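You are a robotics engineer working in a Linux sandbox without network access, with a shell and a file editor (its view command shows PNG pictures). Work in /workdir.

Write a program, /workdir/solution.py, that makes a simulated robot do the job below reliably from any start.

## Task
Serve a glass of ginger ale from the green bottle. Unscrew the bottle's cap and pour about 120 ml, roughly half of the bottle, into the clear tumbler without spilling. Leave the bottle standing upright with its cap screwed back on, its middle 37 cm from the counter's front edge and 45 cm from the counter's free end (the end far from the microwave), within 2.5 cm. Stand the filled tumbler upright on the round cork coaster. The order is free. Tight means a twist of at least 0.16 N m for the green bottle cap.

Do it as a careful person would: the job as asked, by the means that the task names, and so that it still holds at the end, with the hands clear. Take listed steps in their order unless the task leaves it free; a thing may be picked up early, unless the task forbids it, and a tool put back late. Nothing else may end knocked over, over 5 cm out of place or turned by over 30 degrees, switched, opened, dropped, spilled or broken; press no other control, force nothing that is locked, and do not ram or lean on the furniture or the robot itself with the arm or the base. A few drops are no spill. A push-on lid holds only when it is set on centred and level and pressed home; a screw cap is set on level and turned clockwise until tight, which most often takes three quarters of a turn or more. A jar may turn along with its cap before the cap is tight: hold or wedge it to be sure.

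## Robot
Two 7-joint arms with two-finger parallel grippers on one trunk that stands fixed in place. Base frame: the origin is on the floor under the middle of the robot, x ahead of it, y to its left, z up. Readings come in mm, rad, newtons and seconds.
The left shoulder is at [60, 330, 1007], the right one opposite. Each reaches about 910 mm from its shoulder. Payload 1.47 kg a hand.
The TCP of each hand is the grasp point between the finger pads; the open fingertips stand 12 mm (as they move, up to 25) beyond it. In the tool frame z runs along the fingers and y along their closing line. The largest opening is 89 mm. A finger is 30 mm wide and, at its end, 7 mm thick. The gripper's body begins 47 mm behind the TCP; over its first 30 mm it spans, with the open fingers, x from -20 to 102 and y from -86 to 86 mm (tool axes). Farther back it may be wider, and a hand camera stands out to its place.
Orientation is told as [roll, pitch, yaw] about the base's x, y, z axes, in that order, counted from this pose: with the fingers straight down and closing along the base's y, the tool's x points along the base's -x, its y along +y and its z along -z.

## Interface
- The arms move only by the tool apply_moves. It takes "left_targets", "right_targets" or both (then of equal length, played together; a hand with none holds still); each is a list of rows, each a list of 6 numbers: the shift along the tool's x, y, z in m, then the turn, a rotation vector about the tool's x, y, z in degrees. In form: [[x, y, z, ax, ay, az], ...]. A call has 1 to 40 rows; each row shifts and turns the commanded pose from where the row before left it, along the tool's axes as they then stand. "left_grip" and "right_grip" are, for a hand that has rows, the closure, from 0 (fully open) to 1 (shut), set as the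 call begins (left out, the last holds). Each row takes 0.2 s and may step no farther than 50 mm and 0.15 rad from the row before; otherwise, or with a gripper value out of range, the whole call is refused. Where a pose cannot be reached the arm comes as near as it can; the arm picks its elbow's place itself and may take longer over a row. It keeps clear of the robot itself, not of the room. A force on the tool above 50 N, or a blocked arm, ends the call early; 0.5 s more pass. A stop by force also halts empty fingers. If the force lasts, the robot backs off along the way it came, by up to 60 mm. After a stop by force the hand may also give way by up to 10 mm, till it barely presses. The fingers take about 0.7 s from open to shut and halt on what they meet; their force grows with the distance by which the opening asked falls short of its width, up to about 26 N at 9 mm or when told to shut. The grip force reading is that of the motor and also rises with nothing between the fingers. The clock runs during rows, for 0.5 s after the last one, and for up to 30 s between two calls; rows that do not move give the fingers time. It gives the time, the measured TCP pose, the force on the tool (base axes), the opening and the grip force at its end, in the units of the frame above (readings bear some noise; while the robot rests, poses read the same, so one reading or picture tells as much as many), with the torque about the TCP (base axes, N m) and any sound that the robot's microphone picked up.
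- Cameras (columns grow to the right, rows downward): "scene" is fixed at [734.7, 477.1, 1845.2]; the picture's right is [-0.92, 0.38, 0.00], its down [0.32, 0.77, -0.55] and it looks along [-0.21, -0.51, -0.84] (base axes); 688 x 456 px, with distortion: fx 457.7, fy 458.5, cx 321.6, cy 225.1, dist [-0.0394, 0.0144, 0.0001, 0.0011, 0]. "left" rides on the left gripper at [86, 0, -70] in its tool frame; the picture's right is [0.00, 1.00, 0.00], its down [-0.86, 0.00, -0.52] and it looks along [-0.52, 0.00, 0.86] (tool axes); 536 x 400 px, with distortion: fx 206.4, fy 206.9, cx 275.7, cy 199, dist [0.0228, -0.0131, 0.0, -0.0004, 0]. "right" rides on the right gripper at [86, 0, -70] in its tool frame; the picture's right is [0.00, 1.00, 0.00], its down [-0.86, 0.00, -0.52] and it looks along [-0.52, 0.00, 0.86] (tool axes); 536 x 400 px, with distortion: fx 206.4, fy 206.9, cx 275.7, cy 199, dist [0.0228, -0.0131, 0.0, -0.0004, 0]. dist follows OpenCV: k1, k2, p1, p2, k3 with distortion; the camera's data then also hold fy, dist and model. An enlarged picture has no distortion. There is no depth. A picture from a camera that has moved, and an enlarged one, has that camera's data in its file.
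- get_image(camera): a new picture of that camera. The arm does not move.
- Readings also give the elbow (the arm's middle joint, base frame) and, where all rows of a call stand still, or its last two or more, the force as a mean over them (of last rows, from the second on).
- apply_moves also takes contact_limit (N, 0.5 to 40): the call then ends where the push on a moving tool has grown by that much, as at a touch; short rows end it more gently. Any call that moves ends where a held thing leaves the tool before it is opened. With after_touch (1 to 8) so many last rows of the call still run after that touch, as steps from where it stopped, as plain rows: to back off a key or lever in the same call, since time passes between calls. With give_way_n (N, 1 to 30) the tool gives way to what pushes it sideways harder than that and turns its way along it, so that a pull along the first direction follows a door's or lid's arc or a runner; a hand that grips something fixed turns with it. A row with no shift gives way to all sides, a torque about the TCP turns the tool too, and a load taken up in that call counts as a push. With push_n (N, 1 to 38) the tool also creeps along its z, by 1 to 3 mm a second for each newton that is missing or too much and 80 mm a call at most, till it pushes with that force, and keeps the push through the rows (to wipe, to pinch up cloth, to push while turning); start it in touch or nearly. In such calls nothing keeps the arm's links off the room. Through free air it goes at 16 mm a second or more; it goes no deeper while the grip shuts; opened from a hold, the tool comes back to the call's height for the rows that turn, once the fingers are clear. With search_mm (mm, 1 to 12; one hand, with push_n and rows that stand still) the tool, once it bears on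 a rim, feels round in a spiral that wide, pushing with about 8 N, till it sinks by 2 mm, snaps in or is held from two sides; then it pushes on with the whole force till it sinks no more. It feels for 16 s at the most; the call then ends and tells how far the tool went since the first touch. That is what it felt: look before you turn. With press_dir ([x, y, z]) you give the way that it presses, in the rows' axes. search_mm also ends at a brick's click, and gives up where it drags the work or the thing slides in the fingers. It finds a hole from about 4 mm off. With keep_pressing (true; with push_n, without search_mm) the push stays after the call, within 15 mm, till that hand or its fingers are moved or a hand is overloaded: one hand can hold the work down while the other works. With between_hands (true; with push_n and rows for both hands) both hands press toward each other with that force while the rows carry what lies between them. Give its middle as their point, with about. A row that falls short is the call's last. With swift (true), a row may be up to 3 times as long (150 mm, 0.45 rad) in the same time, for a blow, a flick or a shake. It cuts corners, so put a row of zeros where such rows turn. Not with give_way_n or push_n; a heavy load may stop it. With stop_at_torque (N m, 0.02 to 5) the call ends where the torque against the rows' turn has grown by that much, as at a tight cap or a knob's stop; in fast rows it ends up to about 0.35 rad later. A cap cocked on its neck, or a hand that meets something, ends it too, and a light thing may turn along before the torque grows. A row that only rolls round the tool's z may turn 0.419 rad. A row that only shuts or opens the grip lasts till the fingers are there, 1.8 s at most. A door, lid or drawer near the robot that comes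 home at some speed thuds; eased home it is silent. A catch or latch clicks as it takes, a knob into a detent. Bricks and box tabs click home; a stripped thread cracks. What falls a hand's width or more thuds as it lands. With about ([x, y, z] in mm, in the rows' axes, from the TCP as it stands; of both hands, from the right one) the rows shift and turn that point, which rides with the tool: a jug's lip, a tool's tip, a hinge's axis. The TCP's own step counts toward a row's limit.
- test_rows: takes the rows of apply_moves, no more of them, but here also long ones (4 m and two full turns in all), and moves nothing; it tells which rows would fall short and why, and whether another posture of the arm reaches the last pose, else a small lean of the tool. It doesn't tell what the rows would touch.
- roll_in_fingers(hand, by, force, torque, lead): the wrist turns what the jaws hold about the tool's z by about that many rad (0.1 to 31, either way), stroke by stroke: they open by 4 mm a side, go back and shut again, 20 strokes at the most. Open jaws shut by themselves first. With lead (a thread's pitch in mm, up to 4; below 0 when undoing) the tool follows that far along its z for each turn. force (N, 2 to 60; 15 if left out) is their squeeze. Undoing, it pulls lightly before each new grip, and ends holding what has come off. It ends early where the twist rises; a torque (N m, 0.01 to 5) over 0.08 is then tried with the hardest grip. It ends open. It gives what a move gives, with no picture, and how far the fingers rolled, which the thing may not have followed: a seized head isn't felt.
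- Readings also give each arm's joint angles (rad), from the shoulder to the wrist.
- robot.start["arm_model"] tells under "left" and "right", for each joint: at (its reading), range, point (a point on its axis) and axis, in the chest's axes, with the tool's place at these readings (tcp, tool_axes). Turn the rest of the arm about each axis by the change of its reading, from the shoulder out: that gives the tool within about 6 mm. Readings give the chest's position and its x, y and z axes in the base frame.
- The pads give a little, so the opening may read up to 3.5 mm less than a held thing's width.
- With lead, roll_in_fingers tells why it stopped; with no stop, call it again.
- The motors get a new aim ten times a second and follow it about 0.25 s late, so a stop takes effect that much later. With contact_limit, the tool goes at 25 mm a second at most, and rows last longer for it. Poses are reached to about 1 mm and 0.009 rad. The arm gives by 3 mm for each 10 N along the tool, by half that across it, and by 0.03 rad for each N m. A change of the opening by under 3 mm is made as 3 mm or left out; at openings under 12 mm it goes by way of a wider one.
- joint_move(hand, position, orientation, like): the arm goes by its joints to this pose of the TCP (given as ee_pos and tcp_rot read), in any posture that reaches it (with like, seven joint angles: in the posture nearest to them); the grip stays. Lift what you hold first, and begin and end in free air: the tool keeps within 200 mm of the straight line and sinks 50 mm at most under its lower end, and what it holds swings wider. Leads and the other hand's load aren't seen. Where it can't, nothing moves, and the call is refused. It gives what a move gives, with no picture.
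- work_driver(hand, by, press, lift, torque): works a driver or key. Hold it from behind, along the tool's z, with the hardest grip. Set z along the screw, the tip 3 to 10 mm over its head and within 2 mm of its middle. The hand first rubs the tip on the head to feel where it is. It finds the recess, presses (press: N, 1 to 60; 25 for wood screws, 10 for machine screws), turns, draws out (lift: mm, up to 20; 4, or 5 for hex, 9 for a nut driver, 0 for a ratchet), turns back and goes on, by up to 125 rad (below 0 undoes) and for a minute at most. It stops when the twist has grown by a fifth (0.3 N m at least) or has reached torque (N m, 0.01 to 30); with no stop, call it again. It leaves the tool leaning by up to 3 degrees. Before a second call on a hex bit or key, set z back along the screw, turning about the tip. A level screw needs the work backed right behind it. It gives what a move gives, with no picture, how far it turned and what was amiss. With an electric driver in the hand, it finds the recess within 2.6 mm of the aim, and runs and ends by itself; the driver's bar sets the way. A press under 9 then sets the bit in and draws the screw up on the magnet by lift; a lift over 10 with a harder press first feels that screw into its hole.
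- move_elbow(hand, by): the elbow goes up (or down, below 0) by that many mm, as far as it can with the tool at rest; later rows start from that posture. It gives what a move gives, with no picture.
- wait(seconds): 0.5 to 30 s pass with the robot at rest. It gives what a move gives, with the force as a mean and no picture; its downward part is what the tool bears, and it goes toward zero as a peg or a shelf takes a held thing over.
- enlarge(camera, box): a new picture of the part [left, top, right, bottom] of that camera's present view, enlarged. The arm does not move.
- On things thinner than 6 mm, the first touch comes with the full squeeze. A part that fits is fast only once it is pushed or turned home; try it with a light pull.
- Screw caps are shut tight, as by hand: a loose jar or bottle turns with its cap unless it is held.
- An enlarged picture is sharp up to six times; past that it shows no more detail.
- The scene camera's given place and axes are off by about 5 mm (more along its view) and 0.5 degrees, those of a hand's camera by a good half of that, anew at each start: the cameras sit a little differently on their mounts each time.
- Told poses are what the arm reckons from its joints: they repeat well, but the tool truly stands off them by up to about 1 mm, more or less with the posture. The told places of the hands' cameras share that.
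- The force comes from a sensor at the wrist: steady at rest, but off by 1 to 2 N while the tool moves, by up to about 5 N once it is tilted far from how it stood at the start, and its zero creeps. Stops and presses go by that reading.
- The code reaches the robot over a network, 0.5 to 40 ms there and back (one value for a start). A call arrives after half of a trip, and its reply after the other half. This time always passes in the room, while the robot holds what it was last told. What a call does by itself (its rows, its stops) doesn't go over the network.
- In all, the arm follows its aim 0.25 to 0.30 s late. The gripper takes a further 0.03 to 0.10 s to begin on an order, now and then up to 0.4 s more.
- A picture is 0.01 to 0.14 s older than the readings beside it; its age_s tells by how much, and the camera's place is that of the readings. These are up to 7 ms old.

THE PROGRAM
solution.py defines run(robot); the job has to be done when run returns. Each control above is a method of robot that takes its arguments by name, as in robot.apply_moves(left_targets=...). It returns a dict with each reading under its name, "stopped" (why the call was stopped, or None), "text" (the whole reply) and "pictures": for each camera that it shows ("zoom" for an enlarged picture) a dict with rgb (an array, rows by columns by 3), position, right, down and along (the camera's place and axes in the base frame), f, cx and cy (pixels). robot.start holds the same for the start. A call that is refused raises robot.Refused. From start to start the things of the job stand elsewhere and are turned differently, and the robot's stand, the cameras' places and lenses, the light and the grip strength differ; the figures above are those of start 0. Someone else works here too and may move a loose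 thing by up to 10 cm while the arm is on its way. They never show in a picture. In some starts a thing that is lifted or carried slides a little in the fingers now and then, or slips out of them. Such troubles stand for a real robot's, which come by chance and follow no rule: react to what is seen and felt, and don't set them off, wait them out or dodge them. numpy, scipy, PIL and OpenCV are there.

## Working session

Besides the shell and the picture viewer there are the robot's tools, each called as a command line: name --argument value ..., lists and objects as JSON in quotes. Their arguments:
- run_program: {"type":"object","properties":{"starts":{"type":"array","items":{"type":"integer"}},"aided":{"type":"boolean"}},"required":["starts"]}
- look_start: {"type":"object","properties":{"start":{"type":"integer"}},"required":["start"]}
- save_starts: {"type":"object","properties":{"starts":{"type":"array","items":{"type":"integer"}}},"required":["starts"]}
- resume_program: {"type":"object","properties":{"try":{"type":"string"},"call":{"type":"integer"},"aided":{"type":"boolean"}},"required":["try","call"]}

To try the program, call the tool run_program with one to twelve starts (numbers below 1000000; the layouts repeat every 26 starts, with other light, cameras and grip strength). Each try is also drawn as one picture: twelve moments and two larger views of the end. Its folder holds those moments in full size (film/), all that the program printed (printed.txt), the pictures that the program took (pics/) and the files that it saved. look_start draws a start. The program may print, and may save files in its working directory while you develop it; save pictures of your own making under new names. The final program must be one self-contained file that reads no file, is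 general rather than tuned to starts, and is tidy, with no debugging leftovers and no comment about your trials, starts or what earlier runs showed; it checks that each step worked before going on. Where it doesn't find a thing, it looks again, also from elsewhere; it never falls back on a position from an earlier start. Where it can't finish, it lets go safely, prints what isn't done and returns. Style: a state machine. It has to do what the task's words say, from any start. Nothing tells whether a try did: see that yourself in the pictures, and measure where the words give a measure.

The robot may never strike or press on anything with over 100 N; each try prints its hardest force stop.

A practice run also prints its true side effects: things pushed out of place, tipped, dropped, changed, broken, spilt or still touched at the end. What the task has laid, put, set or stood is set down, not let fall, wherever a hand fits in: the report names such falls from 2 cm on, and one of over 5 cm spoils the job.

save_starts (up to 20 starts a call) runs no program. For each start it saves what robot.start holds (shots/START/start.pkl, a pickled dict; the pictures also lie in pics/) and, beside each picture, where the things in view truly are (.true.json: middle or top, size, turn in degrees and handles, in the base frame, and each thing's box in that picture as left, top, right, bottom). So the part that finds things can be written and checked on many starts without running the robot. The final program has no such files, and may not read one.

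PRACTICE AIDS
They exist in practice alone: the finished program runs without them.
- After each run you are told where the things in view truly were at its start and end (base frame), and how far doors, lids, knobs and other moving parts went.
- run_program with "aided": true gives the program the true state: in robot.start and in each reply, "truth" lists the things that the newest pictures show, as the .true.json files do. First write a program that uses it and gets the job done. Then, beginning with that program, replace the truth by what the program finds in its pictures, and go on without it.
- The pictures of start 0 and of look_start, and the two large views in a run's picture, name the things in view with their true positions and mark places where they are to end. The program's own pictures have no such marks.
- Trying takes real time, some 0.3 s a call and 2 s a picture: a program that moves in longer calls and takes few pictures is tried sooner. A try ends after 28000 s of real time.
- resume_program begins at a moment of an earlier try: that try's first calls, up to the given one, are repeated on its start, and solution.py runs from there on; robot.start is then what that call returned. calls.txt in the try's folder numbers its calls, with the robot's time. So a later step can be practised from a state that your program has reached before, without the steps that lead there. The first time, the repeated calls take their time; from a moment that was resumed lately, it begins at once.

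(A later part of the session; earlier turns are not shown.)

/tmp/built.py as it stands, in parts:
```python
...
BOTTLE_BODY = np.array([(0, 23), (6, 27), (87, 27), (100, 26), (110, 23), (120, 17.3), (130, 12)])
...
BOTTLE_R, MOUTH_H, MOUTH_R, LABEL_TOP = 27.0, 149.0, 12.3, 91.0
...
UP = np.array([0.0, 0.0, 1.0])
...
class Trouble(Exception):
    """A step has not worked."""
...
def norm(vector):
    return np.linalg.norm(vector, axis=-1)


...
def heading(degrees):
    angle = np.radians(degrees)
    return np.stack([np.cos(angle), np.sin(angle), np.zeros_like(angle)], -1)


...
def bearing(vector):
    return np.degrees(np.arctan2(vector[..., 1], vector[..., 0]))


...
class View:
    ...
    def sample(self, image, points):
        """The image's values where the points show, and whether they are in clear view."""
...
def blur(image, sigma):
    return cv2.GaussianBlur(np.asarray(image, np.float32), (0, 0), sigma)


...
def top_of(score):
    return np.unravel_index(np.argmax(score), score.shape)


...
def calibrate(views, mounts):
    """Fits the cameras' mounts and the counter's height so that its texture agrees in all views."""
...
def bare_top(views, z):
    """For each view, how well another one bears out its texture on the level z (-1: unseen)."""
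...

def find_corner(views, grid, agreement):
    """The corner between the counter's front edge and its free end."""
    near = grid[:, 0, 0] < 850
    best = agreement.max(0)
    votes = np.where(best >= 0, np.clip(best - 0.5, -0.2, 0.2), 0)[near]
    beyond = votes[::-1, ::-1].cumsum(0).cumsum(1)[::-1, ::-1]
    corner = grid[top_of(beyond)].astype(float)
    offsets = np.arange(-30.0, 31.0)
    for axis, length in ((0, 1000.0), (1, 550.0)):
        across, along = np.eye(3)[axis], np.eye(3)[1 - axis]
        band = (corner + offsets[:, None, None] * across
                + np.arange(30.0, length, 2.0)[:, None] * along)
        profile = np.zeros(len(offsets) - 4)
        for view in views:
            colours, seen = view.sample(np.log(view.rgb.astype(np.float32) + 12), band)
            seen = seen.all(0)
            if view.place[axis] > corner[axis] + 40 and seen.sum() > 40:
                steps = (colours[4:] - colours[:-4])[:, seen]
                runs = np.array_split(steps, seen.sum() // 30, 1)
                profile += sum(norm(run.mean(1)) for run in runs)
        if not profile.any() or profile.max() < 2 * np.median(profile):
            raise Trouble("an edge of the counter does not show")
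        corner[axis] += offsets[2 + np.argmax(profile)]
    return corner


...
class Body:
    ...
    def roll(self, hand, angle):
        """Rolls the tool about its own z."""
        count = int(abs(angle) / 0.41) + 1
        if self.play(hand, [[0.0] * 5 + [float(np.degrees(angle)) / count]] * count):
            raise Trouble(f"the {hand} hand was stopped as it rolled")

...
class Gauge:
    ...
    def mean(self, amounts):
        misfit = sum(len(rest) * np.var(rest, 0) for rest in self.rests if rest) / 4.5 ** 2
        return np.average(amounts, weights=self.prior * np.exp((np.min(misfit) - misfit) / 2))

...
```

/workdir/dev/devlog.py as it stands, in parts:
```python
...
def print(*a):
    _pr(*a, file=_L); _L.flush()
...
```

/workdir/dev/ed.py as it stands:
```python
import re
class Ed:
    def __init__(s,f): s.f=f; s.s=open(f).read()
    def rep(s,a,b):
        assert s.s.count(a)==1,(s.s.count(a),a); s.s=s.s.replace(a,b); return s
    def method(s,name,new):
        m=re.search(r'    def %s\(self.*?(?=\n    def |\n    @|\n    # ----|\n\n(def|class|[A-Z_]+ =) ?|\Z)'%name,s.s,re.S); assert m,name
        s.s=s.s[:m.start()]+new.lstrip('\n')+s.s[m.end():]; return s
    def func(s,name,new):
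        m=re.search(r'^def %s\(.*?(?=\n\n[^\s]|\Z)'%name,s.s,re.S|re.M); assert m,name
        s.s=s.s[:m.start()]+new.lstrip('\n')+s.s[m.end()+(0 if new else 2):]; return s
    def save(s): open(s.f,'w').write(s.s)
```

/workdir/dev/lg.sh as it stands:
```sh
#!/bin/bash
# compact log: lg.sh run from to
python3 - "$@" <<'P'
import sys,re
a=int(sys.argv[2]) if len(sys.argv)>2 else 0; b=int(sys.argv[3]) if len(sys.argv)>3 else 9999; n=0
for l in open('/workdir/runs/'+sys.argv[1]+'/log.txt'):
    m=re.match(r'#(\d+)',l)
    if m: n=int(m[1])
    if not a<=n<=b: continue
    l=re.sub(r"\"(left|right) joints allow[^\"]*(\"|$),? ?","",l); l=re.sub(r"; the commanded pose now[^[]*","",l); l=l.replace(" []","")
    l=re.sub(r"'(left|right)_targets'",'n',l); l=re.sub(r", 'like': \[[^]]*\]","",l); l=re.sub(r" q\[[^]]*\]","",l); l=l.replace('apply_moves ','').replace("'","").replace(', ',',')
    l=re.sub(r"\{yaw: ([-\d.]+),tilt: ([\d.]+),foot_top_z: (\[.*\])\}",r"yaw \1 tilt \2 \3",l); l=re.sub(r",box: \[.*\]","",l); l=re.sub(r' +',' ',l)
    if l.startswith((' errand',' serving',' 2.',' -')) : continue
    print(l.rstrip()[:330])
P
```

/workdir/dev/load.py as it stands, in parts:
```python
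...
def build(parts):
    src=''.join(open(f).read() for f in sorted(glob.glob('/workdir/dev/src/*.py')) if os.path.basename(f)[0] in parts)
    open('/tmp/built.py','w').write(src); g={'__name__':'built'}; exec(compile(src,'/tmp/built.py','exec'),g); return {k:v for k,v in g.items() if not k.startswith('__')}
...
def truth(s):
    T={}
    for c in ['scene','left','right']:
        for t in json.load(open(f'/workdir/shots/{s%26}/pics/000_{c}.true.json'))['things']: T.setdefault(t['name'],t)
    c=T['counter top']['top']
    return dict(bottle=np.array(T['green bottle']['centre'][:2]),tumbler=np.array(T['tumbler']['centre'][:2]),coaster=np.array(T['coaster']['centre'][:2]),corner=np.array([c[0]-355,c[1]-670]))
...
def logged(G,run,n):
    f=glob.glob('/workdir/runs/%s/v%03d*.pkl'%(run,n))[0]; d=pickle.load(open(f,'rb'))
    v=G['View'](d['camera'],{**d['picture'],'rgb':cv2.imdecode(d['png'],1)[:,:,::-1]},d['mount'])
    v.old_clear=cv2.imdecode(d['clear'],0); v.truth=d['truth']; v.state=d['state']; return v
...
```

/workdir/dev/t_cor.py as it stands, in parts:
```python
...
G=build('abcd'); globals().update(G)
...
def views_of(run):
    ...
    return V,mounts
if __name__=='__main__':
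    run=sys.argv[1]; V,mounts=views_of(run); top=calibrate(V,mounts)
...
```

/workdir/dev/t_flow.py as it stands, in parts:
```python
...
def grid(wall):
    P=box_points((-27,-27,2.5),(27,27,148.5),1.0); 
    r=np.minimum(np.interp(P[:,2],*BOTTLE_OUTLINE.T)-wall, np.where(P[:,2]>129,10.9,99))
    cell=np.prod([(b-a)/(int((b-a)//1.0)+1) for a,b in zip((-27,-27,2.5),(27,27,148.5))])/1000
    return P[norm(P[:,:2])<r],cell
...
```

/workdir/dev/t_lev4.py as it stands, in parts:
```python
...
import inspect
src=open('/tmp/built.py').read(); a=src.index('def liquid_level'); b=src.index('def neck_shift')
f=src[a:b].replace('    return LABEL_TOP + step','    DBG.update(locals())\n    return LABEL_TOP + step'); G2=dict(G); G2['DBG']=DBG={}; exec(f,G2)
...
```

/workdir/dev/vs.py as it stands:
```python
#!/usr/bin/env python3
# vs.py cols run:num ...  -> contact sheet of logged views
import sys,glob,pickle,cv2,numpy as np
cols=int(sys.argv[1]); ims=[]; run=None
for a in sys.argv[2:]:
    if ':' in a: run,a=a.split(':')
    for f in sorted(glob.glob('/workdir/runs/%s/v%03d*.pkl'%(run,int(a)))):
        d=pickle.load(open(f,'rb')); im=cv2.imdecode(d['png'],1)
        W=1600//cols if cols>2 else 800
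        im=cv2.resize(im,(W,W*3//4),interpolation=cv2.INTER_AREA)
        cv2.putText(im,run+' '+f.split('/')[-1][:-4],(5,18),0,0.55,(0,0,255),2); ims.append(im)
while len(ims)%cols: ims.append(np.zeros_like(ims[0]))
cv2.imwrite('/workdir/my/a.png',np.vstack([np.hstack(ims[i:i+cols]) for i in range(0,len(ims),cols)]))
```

View /workdir/my/a.png

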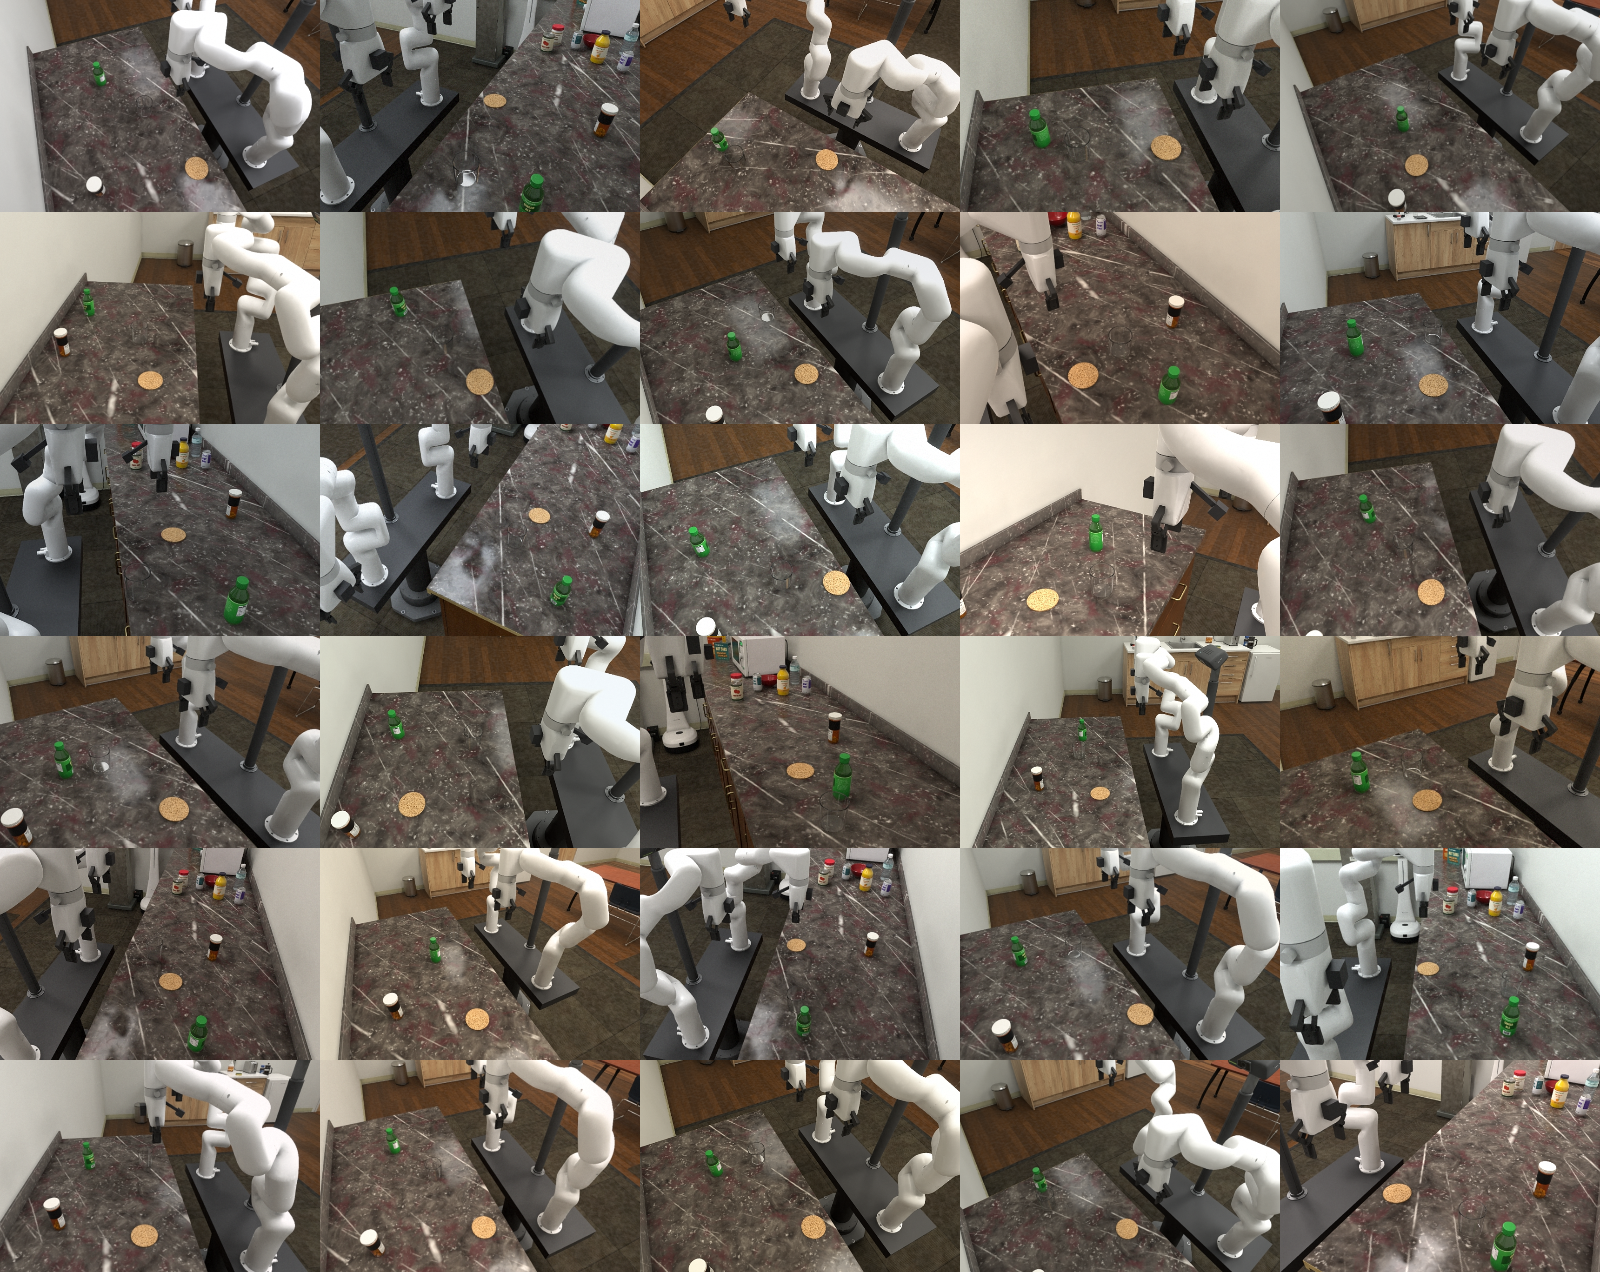

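```bash
cd /workdir/dev; cat > /tmp/p2.py <<'E'
from ed import Ed
Ed('src/b_vision.py').func('find_corner','''def find_edge(views, near, across, length):
    """How far the counter's edge lies across from a point near its corner.

    On lines that run along the edge, the views show the same speckles only where these lines
    lie on the counter's top.  Close to where that ends, the colour changes.
    """
    offsets, along = np.arange(-40.0, 90.0), np.abs(np.cross(UP, across))
    band = near + offsets[:, None, None] * across + np.arange(60.0, length, 2.0)[:, None] * along
    speckles, count, steps = [], 0, np.zeros(len(offsets))
    for view in views:
        colours, seen = view.sample(np.log(view.rgb.astype(np.float32) + 12), band)
        fine, coarse = (ndimage.gaussian_filter1d(colours.mean(2), sigma, 1) for sigma in (0.8, 4))
        seen = ndimage.minimum_filter(seen, (5, 15))
        speckles.append(np.tanh((fine - coarse) / 0.06) * seen)
        count = count + seen
        if (view.place - near) @ across > 40:
            change = (np.roll(colours, 2, 0) - np.roll(colours, -2, 0)) * seen[..., None]
            steps += sum(norm(run.mean(1)) for run in np.array_split(change, 12, 1))
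    power = np.square(speckles).sum(0)
    alike = (np.sum(speckles, 0) ** 2 - power).sum(1) / ((count - 1) * power + 1e-3).sum(1)
    edge = np.argmin(np.cumsum(alike - 0.3))
    if not 8 < edge < len(offsets) - 20:
        raise Trouble("an edge of the counter does not show")
    return offsets[edge - 6 + np.argmax(steps[edge - 6:edge + 7])]


def find_corner(views, grid, agreement):
    """The corner between the counter's front edge and its free end."""
    best = agreement.max(0)[grid[:, 0, 0] < 850]
    votes = np.where(best >= 0, np.clip(best - 0.5, -0.2, 0.2), 0)
    corner = grid[top_of(votes[::-1, ::-1].cumsum(0).cumsum(1)[::-1, ::-1])].astype(float)
    for across, length in zip(np.eye(3), (1000.0, 550.0)):
        corner += find_edge(views, corner, across, length) * across
    return corner
''').save()
E
PYTHONPATH=. python3 /tmp/p2.py; cat > t_cor2.py <<'E'
from t_cor import *
import inspect
src=open('/tmp/built.py').read()
a=src.index('def find_edge'); b=src.index('def find_corner')
spy={}
exec(src[a:b].replace('    if not 8 <','    SPY.append((near@across+offsets[edge],offsets[edge],alike[max(edge-15,0):edge-5].mean(),alike[:max(edge-5,1)].max(),alike[edge+5:edge+15].mean(),alike[edge+5:].min()))\n    if not 8 <'),G.__class__(find_corner.__globals__) and find_corner.__globals__)
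SPY=find_corner.__globals__['SPY']=[]
runs=[r.split('/')[-2] for r in sorted(glob.glob('/workdir/runs/*/v010_right.pkl')) if r.split('/')[-2][:3]>='013']
for run in runs[int(sys.argv[1])::2]:
    try: V,mounts=views_of(run)
    except Exception as e: print(run,'skip',repr(e)[:50]); continue
    top=calibrate(V,mounts); grid,ag=bare_top(V,top); del SPY[:]
    try: c=find_corner(V,grid,ag)
    except Trouble as e: print(run,e,SPY); continue
    t=truth(int(run.split('start')[1]))['corner']+(5,0)
    print(run,c[:2]-t,round(top,1),*[np.array(s)-(t[i],0,0,0,0,0) for i,s in enumerate(SPY)],flush=True)
E
(python3 t_cor2.py 0 > /tmp/c0.txt 2>&1 & sleep 1; python3 t_cor2.py 1 > /tmp/c1.txt 2>&1; wait); sort /tmp/c0.txt /tmp/c1.txt | tr -s ' '
```

```text
013_start0 [0. 1.] 923.6 [-1. 20. -0.01 0.1 0.9 0.86] [ 0. -3. 0.11 0.26 0.86 0.75]
013_start1 [0. 2.] 923.7 [-1. 19. -0.02 0.03 0.91 0.72] [ 0. 15. 0.12 0.18 0.85 0.77]
013_start10 [-1. 1.] 924.8 [-2. 19. 0. 0.09 0.74 0.71] [ 0. 12. -0.03 0.12 0.8 0.7 ]
013_start11 [ 0. -1.] 923.9 [-2. 15. 0. 0.06 0.92 0.7 ] [-1. 22. 0.02 0.08 0.88 0.84]
013_start2 [0. 0.] 924.8 [-1. 13. -0.01 0.03 0.96 0.82] [ 1. 16. -0.01 0.05 0.56 0.41]
013_start3 [-1. 1.] 923.9 [-2. 19. 0.04 0.06 0.89 0.78] [ 1. 23. 0.03 0.12 0.92 0.87]
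013_start4 [1. 2.] 926.2 [-1. 13. 0.03 0.06 0.88 0.71] [ 2. 15. 0.06 0.11 0.8 0.71]
013_start5 [0. 3.] 925.2 [-2. 19. -0.01 0.05 0.89 0.87] [ 0. 15. -0. 0.07 0.84 0.71]
013_start6 [1. 5.] 926.2 [-1. 16. 0. 0.1 0.83 0.72] [ 5. 26. -0.03 0.16 0.7 0.52]
013_start7 [-1. 2.] 924.5 [-3. 21. 0.02 0.05 0.86 0.79] [ 3. 16. -0.01 0.13 0.88 0.8 ]
013_start8 [0. 3.] 924.7 [-1. 13. -0.02 0.05 0.94 0.81] [ 3. 16. -0.08 0.19 0.84 0.71]
013_start9 [0. 3.] 924.6 [-1. 13. -0.04 0.04 0.89 0.68] [ 2. 17. -0. 0.09 0.84 0.71]
014_start0 [-1. 1.] 923.5 [-1. 20. -0.01 0.09 0.9 0.86] [ 0. -3. 0.1 0.28 0.86 0.75]
014_start4 [0. 2.] 926.7 [-1. 13. 0.02 0.06 0.88 0.71] [ 2. 15. 0.06 0.14 0.81 0.72]
014_start5 [0. 3.] 924.7 [-1. 20. -0.03 0.05 0.89 0.87] [ 0. 15. -0.03 0.06 0.84 0.74]
015_start1 [0. 2.] 923.9 [-2. 21. -0.02 0.05 0.92 0.73] [ 0. 15. 0.12 0.17 0.84 0.75]
015_start10 [-1. 1.] 925.0 [-2. 19. 0.01 0.11 0.74 0.71] [ 1. 13. -0.02 0.1 0.83 0.76]
015_start11 [-1. -1.] 924.0 [-2. 15. 0. 0.08 0.91 0.66] [-1. 25. 0.02 0.06 0.84 0.8 ]
015_start12 [-2. 0.] 924.6 [-2. 19. 0.02 0.06 0.77 0.7 ] [ 0. 19. 0.07 0.11 0.86 0.78]
015_start13 [-1. 1.] 924.3 [-2. 15. 0.01 0.05 0.94 0.84] [ 1. 19. 0.02 0.1 0.84 0.76]
015_start14 [0. 2.] 924.1 [-2. 15. -0.02 0.04 0.93 0.87] [ 1. 19. -0.01 0.06 0.89 0.79]
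015_start2 [0. 0.] 924.5 [-1. 13. -0.02 0.03 0.95 0.81] [ 1. 16. -0. 0.06 0.56 0.42]
015_start3 [0. 1.] 924.0 [-2. 19. 0.03 0.05 0.85 0.75] [ 1. 23. 0.03 0.14 0.93 0.85]
015_start6 [1. 5.] 925.9 [-1. 16. 0.02 0.09 0.84 0.72] [ 4. 28. -0.02 0.18 0.68 0.52]
015_start7 [-2. 2.] 925.4 [-2. 22. 0.02 0.05 0.87 0.81] [ 3. 16. -0.03 0.14 0.88 0.81]
015_start8 [0. 2.] 924.3 [-1. 13. -0.03 0.03 0.94 0.8 ] [ 2. 15. -0.08 0.2 0.85 0.7 ]
015_start9 [0. 3.] 924.6 [-1. 13. -0.04 0.03 0.88 0.68] [ 2. 17. -0. 0.07 0.82 0.71]
018_start1 [0. 0.] 923.3 [-1. 19. -0.03 0.04 0.91 0.72] [ 0. 15. 0.09 0.19 0.81 0.72]
018_start11 [ 0. -1.] 924.0 [-2. 15. -0.01 0.04 0.92 0.68] [-1. 22. 0. 0.05 0.88 0.85]
018_start16 [0. 2.] 924.7 [-1. 13. 0.01 0.1 0.93 0.83] [ 2. 17. 0.02 0.05 0.87 0.81]
018_start17 [1. 2.] 924.0 [-1. 16. 0.01 0.05 0.93 0.81] [-2. 22. -0.01 0.16 0.79 0.7 ]
019_start18 [-1. -2.] 924.0 [-2. 22. -0. 0.04 0.89 0.87] [-2. 23. 0.03 0.09 0.83 0.71]
019_start19 [-1. 0.] 924.1 [-2. 12. -0.01 0.03 0.93 0.79] [ 0. 16. -0.02 0.15 0.84 0.73]
019_start20 [-2. 1.] 925.1 [-2. 25. 0. 0.03 0.65 0.59] [ 1. 24. -0.01 0.14 0.87 0.79]
019_start21 [-1. -2.] 923.3 [-2. 15. 0.02 0.06 0.89 0.72] [-3. 15. -0.01 0.03 0.73 0.61]
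019_start22 [0. 1.] 924.9 [-1. 20. -0.01 0.05 0.87 0.8 ] [ 2. 17. -0.04 0.15 0.83 0.66]
019_start23 [-1. 2.] 924.5 [-2. 19. 0.05 0.08 0.81 0.78] [ 1. 10. -0.01 0.06 0.83 0.74]
019_start24 [-2. 5.] 925.9 [-2. 16. 0.01 0.05 0.87 0.8 ] [ 3. -9. -0.08 0.16 0.81 0.71]
019_start25 [-2. 1.] 924.2 [-3. 21. -0.02 0.07 0.86 0.83] [ 0. 16. 0.08 0.11 0.83 0.66]
019_start41 [0. 0.] 923.9 [-2. 19. 0. 0.05 0.85 0.84] [-3. 12. 0.03 0.14 0.81 0.67]
019_start43 [-1. 0.] 924.3 [-3. 14. 0.02 0.05 0.94 0.87] [ 0. 18. -0. 0.1 0.86 0.76]
019_start44 [-1. 1.] 923.6 [-2. 19. 0. 0.06 0.9 0.88] [ 0. 22. 0.02 0.11 0.79 0.64]
019_start45 [0. 0.] 924.1 [-1. 13. -0. 0.06 0.93 0.81] [ 0. 16. 0.02 0.17 0.84 0.61]
020_start22 [0. 1.] 924.9 [-1. 20. -0.01 0.05 0.87 0.8 ] [ 2. 14. -0.06 0.2 0.83 0.69]
020_start24 [-2. 5.] 925.7 [-2. 16. 0.01 0.06 0.86 0.78] [ 3. 9. -0.03 0.21 0.82 0.72]
020_start40 [1. 1.] 924.4 [-1. 25. 0.01 0.06 0.93 0.84] [ 1. 28. 0.03 0.07 0.82 0.68]
020_start42 [0. 4.] 923.8 [-2. 21. 0.01 0.04 0.93 0.81] [ 0. 18. -0.03 0.09 0.84 0.76]
020_start46 [0. 0.] 924.9 [-2. 19. -0.01 0.09 0.87 0.83] [ 0. 17. -0.02 0.08 0.85 0.79]
020_start47 [0. 1.] 924.1 [-1. 22. -0.02 0.05 0.92 0.74] [ 1. 28. 0.02 0.07 0.82 0.69]
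020_start48 [0. 1.] 925.2 [-2. 22. -0. 0.04 0.9 0.82] [ 1. 19. -0.09 0.07 0.85 0.63]
020_start49 [-2. 2.] 924.6 [-3. 18. 0.01 0.06 0.75 0.73] [0. 6. 0.03 0.11 0.8 0.68]
020_start52 [-1. 3.] 924.1 [-2. 25. 0.02 0.07 0.91 0.89] [ 2. 17. -0.08 0.08 0.85 0.72]
020_start53 [0. 3.] 924.9 [-1. 19. -0.02 0.03 0.93 0.67] [ 3. 21. 0.08 0.16 0.84 0.71]
020_start54 [0. 3.] 924.8 [-1. 13. 0. 0.04 0.92 0.74] [ 2. 11. -0.04 0.05 0.54 0.41]
020_start55 [0. 0.] 924.6 [-1. 32. 0.03 0.07 0.91 0.83] [ 1. 23. 0.02 0.15 0.94 0.89]
```

```bash
cd /workdir/dev; cat > /tmp/p3.py <<'E'
from ed import Ed
Ed('src/b_vision.py').func('find_edge','''def find_edge(views, near, across, length):
    """How far the counter's edge lies across from a point near its corner.

    On lines that run along the edge, the views show the same speckles only where these lines
    lie on the counter's top.  Straight edges of other things leave no speckles on such lines.
    """
    offsets, along = np.arange(-60.0, 110.0), np.abs(np.cross(UP, across))
    band = near + offsets[:, None, None] * across + np.arange(60.0, length, 2.0)[:, None] * along
    speckles, count = [], 0
    for view in views:
        grey, seen = view.sample(view.grey, band)
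        fine, coarse = (ndimage.gaussian_filter1d(grey, sigma, 1) for sigma in (0.8, 4))
        seen = ndimage.minimum_filter(seen, (5, 15))
        speckles.append(np.tanh((fine - coarse) / 0.06) * seen)
        count = count + seen
    power = np.square(speckles).sum(0)
    alike = (np.sum(speckles, 0) ** 2 - power).sum(1) / ((count - 1) * power + 1e-3).sum(1)
    edge = np.argmin(np.cumsum(alike - 0.3))
    if not 8 < edge < len(offsets) - 20:
        raise Trouble("an edge of the counter does not show")
    return offsets[edge]
''').save()
E
PYTHONPATH=. python3 /tmp/p3.py; (python3 t_cor2.py 0 > /tmp/c0.txt 2>&1 & sleep 1; python3 t_cor2.py 1 > /tmp/c1.txt 2>&1; wait); sort /tmp/c0.txt /tmp/c1.txt | tr -s ' ' | cut -d']' -f1 | cut -d'[' -f2 | tr '\n' '|'; ./lg.sh 020_start42 40 56 | grep -B2 level; grep -h "level" ../runs/018_start16/log.txt
```

```text
-1. 0.|-1. -1.|-2. 0.|-2. -1.|-1. 1.|-2. 1.|-1. 2.|-2. 0.|-1. 5.|-3. 3.|-1. 2.|-1. 2.|-1. 0.|-1. 2.|-1. 0.|-2. 0.|-2. 0.|-2. -1.|-2. 0.|-2. 1.|-2. 1.|-1. 1.|-2. 1.|-1. 4.|-2. 3.|-1. 2.|-1. 2.|-1. 0.|-2. -1.|-1. 2.|-1. -2.|-2. -2.|-2. 0.|-2. 1.|-2. -3.|-1. 2.|-2. 1.|-2. 3.|-3. 0.|-2. -3.|-3. 0.|-2. 0.|-1. -1.|-1. 2.|-2. 3.|-1. 1.|-2. 0.|-2. 0.|-1. 1.|-2. 1.|-3. 0.|-2. 2.|-1. 3.|-1. 2.|-1. 1.| find bottle 1 [([896.7,-242.5,923.8],2.14)]
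#53 t=102.4 (2s) enlarge {camera: right}
 level 122.5
      level 105.0
poured 121.4 level 105.0 V0 224.5
```

```bash
cd /workdir/dev; grep -B1 "  level" ../runs/018_start16/log.txt | cut -c1-60; ./vs.py 2 020_start42:53 020_start46:$(grep -B1 "  level" ../runs/020_start46/log.txt | head -1 | cut -d' ' -f1 | tr -d '#'); cp ../my/a.png ../my/b.png; cat t_fill.py; grep weigh ../runs/020_start42/log.txt;  grep weigh ../runs/020_start46/log.txt
```

```text
#46 t=100.7 (1s) enlarge {'camera': 'right', 'box': [195, 86
      level 105.0
from load import *
import re
G=build('abcd'); globals().update(G)
def crop(run,n,foot=None):
    v=logged(G,run,n); t=v.truth['tumbler']; foot=t-46*UP
    sh,sc=best_offset(rim_score([v],foot),6,0.3); foot=foot+sh
    b=bearing(v.place-foot); ang=np.linspace(-60,60,150); H=np.arange(70,-6,-0.2)
    R=33.5+H*(40-33.5)/92-1.5
    P=foot+H[:,None,None]*UP+R[:,None,None]*heading(b+ang)[None]
    im=v.sample(v.rgb[:,:,::-1].copy(),P)[0].copy()
    im=cv2.resize(im,(200,380)); im=np.clip((im.astype(float)-im.mean())*2+128,0,255).astype(np.uint8)
    for h in range(0,70,5): cv2.line(im,(0,int((70-h)*5)),(14 if h%10==0 else 7,int((70-h)*5)),(0,0,255),1); (h%10==0) and cv2.putText(im,str(h),(15,int((70-h)*5)+4),0,0.4,(0,0,255),1)
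    cv2.putText(im,'%s %d'%(run[1:].replace('_start','/'),n),(40,14),0,0.5,(0,255,255),2)
    cv2.putText(im,'el%.0f s%.1f'%(np.degrees(np.arctan2(v.place[2]-foot[2]-40,norm((v.place-foot)[:2]))),sc/.3),(40,32),0,0.5,(0,255,255),2)
    return im
ims=[crop('010_start5',128),crop('010_start5',132)]
for d in sorted(sum((glob.glob('/workdir/runs/%s_start*'%a) for a in sys.argv[1:]),[]),key=lambda s:int(s.split('start')[1])):
    run=d.split('/')[-1]; n=0; st=None; c=[]
    for l in open(d+'/log.txt'):
        m=re.match(r'#(\d+)',l)
        if m: n=int(m[1])
        if l.startswith('====='): st=l[6:].strip()
        if '-- regrip' in l and st=='put_back': c.append(n)
    fs=[k for k in range(c[-1],c[-1]+6) if glob.glob(d+'/v%03d_right*'%k)]
    try: ims.append(crop(run,fs[0]))
    except Exception as e: print(run,e)
while len(ims)%8: ims.append(np.zeros_like(ims[0]))
cv2.imwrite('/workdir/my/a.png',np.vstack([np.hstack(ims[i:i+8]) for i in range(0,len(ims),8)]))
      weigh tilt 73.5 N 5.07 poured 11.0 V0 241.0 full_at inf
      weigh tilt 73.5 N 5.00 poured 19.7 V0 243.1 full_at inf
      weigh tilt 73.5 N 4.98 poured 25.0 V0 242.5 full_at inf
      weigh tilt 78.2 N 4.97 poured 39.6 V0 242.5 full_at inf
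      weigh tilt 78.2 N 4.91 poured 48.9 V0 242.8 full_at inf
      weigh tilt 78.2 N 4.86 poured 55.6 V0 243.5 full_at inf
      weigh tilt 82.6 N 4.68 poured 73.5 V0 243.5 full_at inf
      weigh tilt 82.6 N 4.58 poured 85.1 V0 243.7 full_at inf
      weigh tilt 82.6 N 4.52 poured 93.0 V0 243.7 full_at inf
      weigh tilt 85.6 N 4.38 poured 108.8 V0 243.7 full_at 286.6
      weigh tilt 77.3 N 2.22 poured 11.5 V0 222.0 full_at inf
      weigh tilt 77.3 N 2.13 poured 21.6 V0 223.9 full_at inf
      weigh tilt 77.3 N 2.07 poured 28.7 V0 224.7 full_at inf
      weigh tilt 81.4 N 1.93 poured 45.5 V0 224.7 full_at inf
      weigh tilt 81.4 N 1.84 poured 56.9 V0 224.7 full_at inf
      weigh tilt 81.4 N 1.77 poured 64.0 V0 224.7 full_at inf
      weigh tilt 85.3 N 1.61 poured 81.4 V0 224.7 full_at inf
      weigh tilt 85.3 N 1.53 poured 92.3 V0 224.7 full_at inf
      weigh tilt 85.3 N 1.47 poured 99.8 V0 224.6 full_at inf
```

View /workdir/my/b.png

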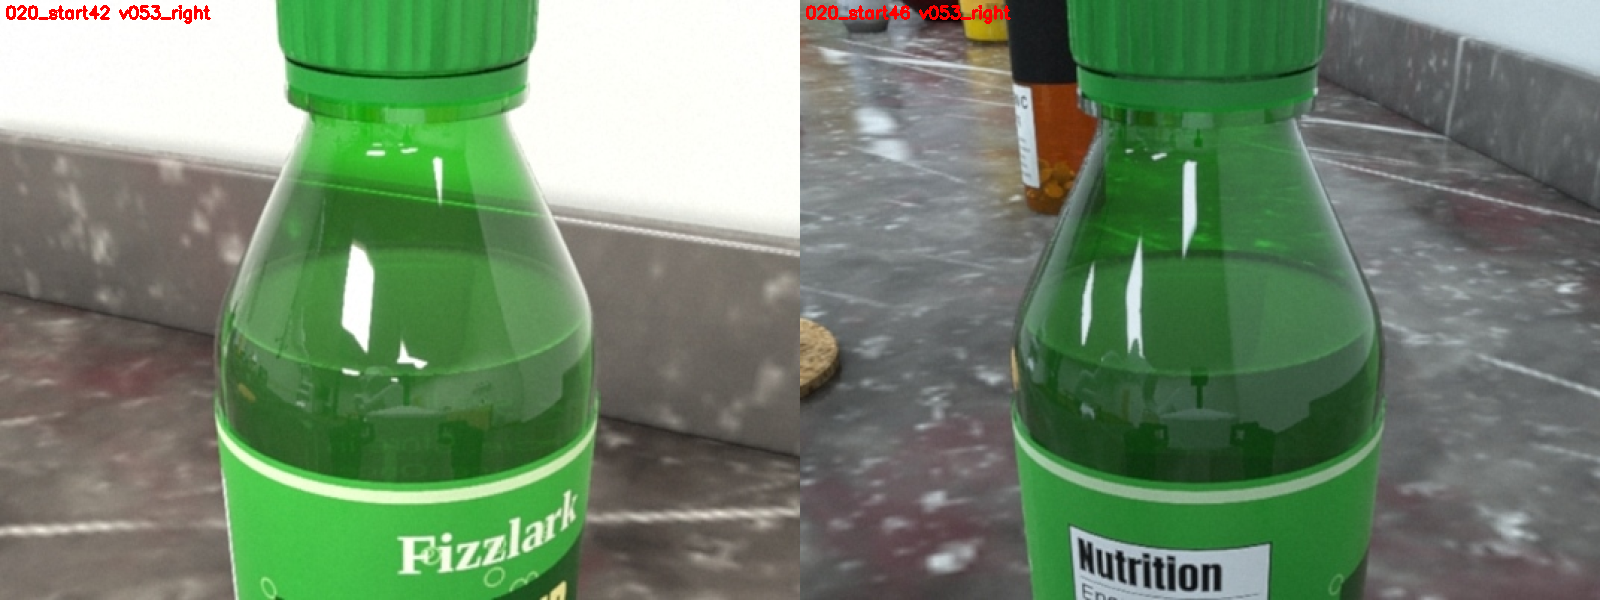

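```bash
cd /workdir/dev; cat > t_ba.py <<'E'
import glob,re,numpy as np
for f in sorted(glob.glob('/workdir/runs/0*/log.txt')):
    run=f.split('/')[-2]
    if run[:3]<'015': continue
    st=None; W=[]
    for l in open(f):
        if l.startswith('====='): st=l[6:].strip()
        m=re.match(r'#(\d+) t=([\d.]+).* wait .*\| r p\[(.*?)\] w[\d.]+ F\[(.*?)\]',l)
        if m and st in('pour','put_back'): W.append((st,float(m[2]),np.array(eval(m[3])),eval(m[4])))
    k=[i for i,w in enumerate(W) if w[0]=='put_back']
    if not k: continue
    a=W[k[0]]; b=[w for w in W[:k[0]] if np.linalg.norm(w[2]-a[2])<12]
    if b: print(run,'dt %.0f  lost %.2f'%(a[1]-b[-1][1],a[3][2]-b[-1][3][2]),end=' | ')
E
python3 t_ba.py; python3 t_fill.py 020
```

```text
015_start1 dt 22  lost 1.30 | 015_start10 dt 22  lost 1.24 | 015_start11 dt 22  lost 1.10 | 015_start12 dt 22  lost 1.21 | 015_start14 dt 22  lost 1.04 | 015_start3 dt 22  lost 1.18 | 015_start7 dt 22  lost 1.08 | 015_start8 dt 22  lost 1.16 | 015_start9 dt 22  lost 1.21 | 018_start1 dt 22  lost 1.00 | 018_start16 dt 22  lost 1.06 | 018_start17 dt 22  lost 1.46 | 019_start18 dt 23  lost 1.15 | 019_start19 dt 22  lost 1.08 | 019_start20 dt 22  lost 1.28 | 019_start21 dt 23  lost 1.55 | 019_start22 dt 22  lost 1.16 | 019_start23 dt 22  lost 1.00 | 019_start24 dt 23  lost 1.15 | 019_start25 dt 22  lost 1.26 | 019_start41 dt 22  lost 1.17 | 019_start43 dt 22  lost 1.20 | 019_start44 dt 22  lost 1.18 | 019_start45 dt 24  lost 1.43 | 020_start22 dt 24  lost 1.35 | 020_start24 dt 22  lost 0.92 | 020_start42 dt 22  lost 0.99 | 020_start46 dt 22  lost 1.41 | 020_start47 dt 22  lost 1.16 | 020_start48 dt 23  lost 1.58 | 020_start49 dt 23  lost 1.16 | 020_start52 dt 24  lost 0.94 | 020_start53 dt 22  lost 1.23 | 020_start54 dt 22  lost 1.12 |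 020_start55 dt 24  lost 1.31 | Traceback (most recent call last):
  File "/workdir/dev/t_fill.py", line 24, in <module>
    fs=[k for k in range(c[-1],c[-1]+6) if glob.glob(d+'/v%03d_right*'%k)]
                         ~^^^^
IndexError: list index out of range
```

View /workdir/my/a.png

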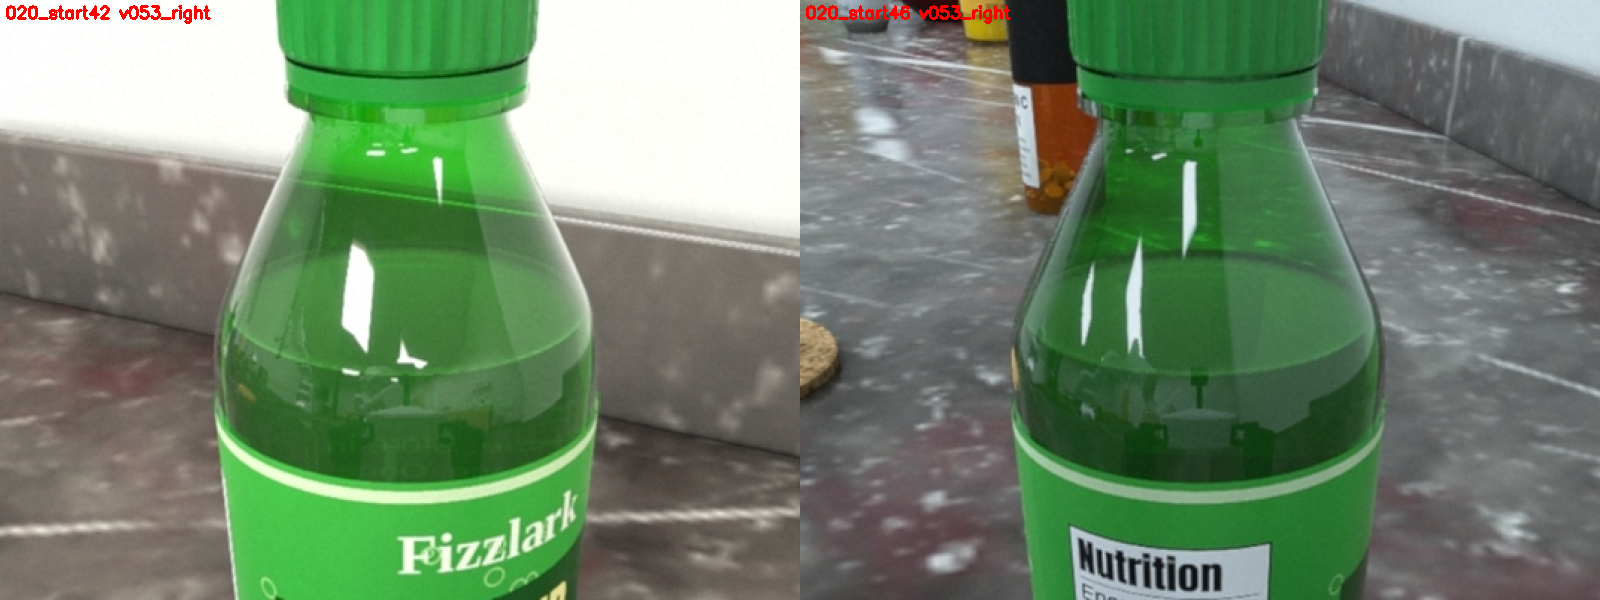

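```bash
cd /workdir/dev; sed -i 's/^    fs=\[k for k/    if not c: continue\n    fs=[k for k/' t_fill.py; python3 t_fill.py 020; cp ../my/a.png ../my/b.png; cat > t_lev5.py <<'E'
from load import *
import re
G=build('abcd'); globals().update(G)
def cases():
    for f in sorted(glob.glob('/workdir/runs/0*/log.txt')):
        run=f.split('/')[-2]; n=0; foot=None
        for l in open(f):
            m=re.match(r'#(\d+)',l)
            if m: n=int(m[1])
            if l.strip().startswith('find bottle 1 '): foot=np.array(eval(l.strip().split(' ',3)[3])[0][0])
            if l.strip().startswith('level') and foot is not None: yield run,n,foot,l.split()[1]
def profile(view,foot):
    step, angles = 0.25, np.linspace(-50, 50, 61)
    heights = np.arange(LABEL_TOP - 14, LABEL_TOP + 42, step)[:, None, None]
    around = heading(bearing(view.place - foot) + angles)
    wall = foot + heights * UP + np.interp(heights, *BOTTLE_BODY.T) * around
    grey = ndimage.uniform_filter(view.sample(blur(view.grey, 0.8), wall)[0], (2, 5))
    under, rise, over = grey[4:-8] - grey[:-12], grey[7:-5] - grey[4:-8], grey[12:] - grey[7:-5]
    sharp = rise - 2 * np.maximum(under, 0) - 2 * np.maximum(over, 0)
    rows=np.arange(16, len(rise) - 16)[:, None]; L=[];D=[];P=[]
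    for slope, bow in itertools.product(np.arange(-8, 9), np.arange(-16, 25, 2)):
        curve = slope * np.sin(np.radians(angles)) + bow * (1 - np.cos(np.radians(angles)))
        line = rows + np.round(curve).astype(int)
        L.append(np.percentile(np.take_along_axis(sharp, line, 0), 25, 1)); D.append(np.percentile(np.take_along_axis(rise, line, 0), 80, 1)); P.append((slope,bow))
    return np.array(L),np.array(D),np.array(P)
if __name__=='__main__':
  for run,n,foot,was in cases():
    if not glob.glob('/workdir/runs/%s/v%03d*'%(run,n)): continue
    L,D,P=profile(logged(G,run,n),foot); l,d=L.max(0),D.min(0); lab=np.argmin(d[:64])
    pk=[k for k in range(lab+12,len(l)) if l[k]==l[max(k-8,lab+12):k+9].max() and l[k]>0.008]
    print(run[1:].replace('_start','/'),P[D[:,lab].argmin()],*['%.1f:%.3f%s'%(91+.25*(k-lab),l[k],P[L[:,k].argmax()]) for k in pk])
E
python3 t_lev5.py | tr -s ' '
```

```text
13/0 [-1 -6] 105.8:0.121[-2 -4]
13/10 [-1 -4] 105.0:0.053[-1 0]
13/2 [0 0] 105.8:0.077[-1 -4]
13/3 [-1 -4] 104.0:0.155[-1 0]
13/8 [-1 -2] 105.5:0.122[-1 0]
14/0 [ 0 -4] 105.5:0.124[0 0]
14/4 [ 0 -2] 105.2:0.153[0 4]
14/5 [ 1 -4] 105.2:0.066[0 0]
15/1 [ 1 -2] 105.2:0.087[0 0] 105.5:0.087[ 1 -4] 122.2:0.031[ -4 -16]
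15/10 [ 0 -2] 105.2:0.047[ 0 -2]
15/11 [ 0 -4] 105.2:0.062[ 1 -2]
15/12 [ 0 -2] 105.5:0.167[ 0 -2]
15/13 [-1 -2] 105.2:0.151[-1 2] 122.2:0.040[ -6 -16]
15/14 [-1 -2] 105.0:0.109[-1 2] 105.2:0.109[-1 -2]
15/2 [ 0 -4] 105.2:0.057[-1 2] 105.5:0.057[-1 -2]
15/3 [-1 -4] 104.0:0.142[-1 0]
15/6 [-1 -2] 105.2:0.091[-1 2]
15/7 [-2 -2] 105.2:0.135[-2 2]
15/8 [-1 -6] 105.2:0.122[0 0]
15/9 [-2 -2] 105.2:0.121[-1 -2]
16/0 [ 0 -4] 105.8:0.128[-1 -4]
18/1 [ 0 -6] 105.0:0.098[1 2]
18/11 [ 0 -4] 105.0:0.080[0 0]
18/16 [ 0 -2] 103.8:0.087[1 4] 121.5:0.065[ -8 -16]
18/17 [-2 -8] 105.5:0.112[-1 -4]
19/18 [ 0 -2] 105.5:0.148[0 0]
19/19 [ 1 -2] 105.5:0.109[ 1 -2]
19/20 [0 0] 104.5:0.075[-1 2]
19/21 [-1 -6] 105.2:0.099[-2 0]
19/22 [ 0 -4] 104.2:0.096[0 0]
19/23 [ 1 -2] 105.5:0.083[0 0]
19/24 [0 0] 105.2:0.121[-1 2]
19/25 [ 1 -2] 105.0:0.144[0 0]
19/41 [ 1 -2] 105.2:0.087[ 0 -4]
19/43 [-1 -4] 104.2:0.100[-1 2]
19/44 [ 0 -6] 105.2:0.071[-2 4]
19/45 [ 0 -2] 105.5:0.117[0 0]
20/22 [ 0 -2] 104.2:0.078[ 0 -4]
20/24 [-1 -2] 105.2:0.161[0 0]
20/40 [ 1 -4] 105.5:0.142[ 1 -2]
20/42 [3 0] 105.0:0.064[3 4] 122.5:0.071[ -8 -14]
20/46 [ 0 -4] 105.0:0.163[0 0]
20/47 [-1 -4] 105.2:0.128[0 0]
20/48 [ 1 -2] 104.0:0.089[1 2]
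20/49 [ 0 -6] 105.5:0.100[0 0]
20/52 [-1 -4] 105.5:0.120[-1 0]
20/53 [-1 -2] 105.2:0.122[0 0]
20/54 [0 0] 105.5:0.060[0 4]
20/55 [-1 -2] 104.0:0.129[-1 2]
```

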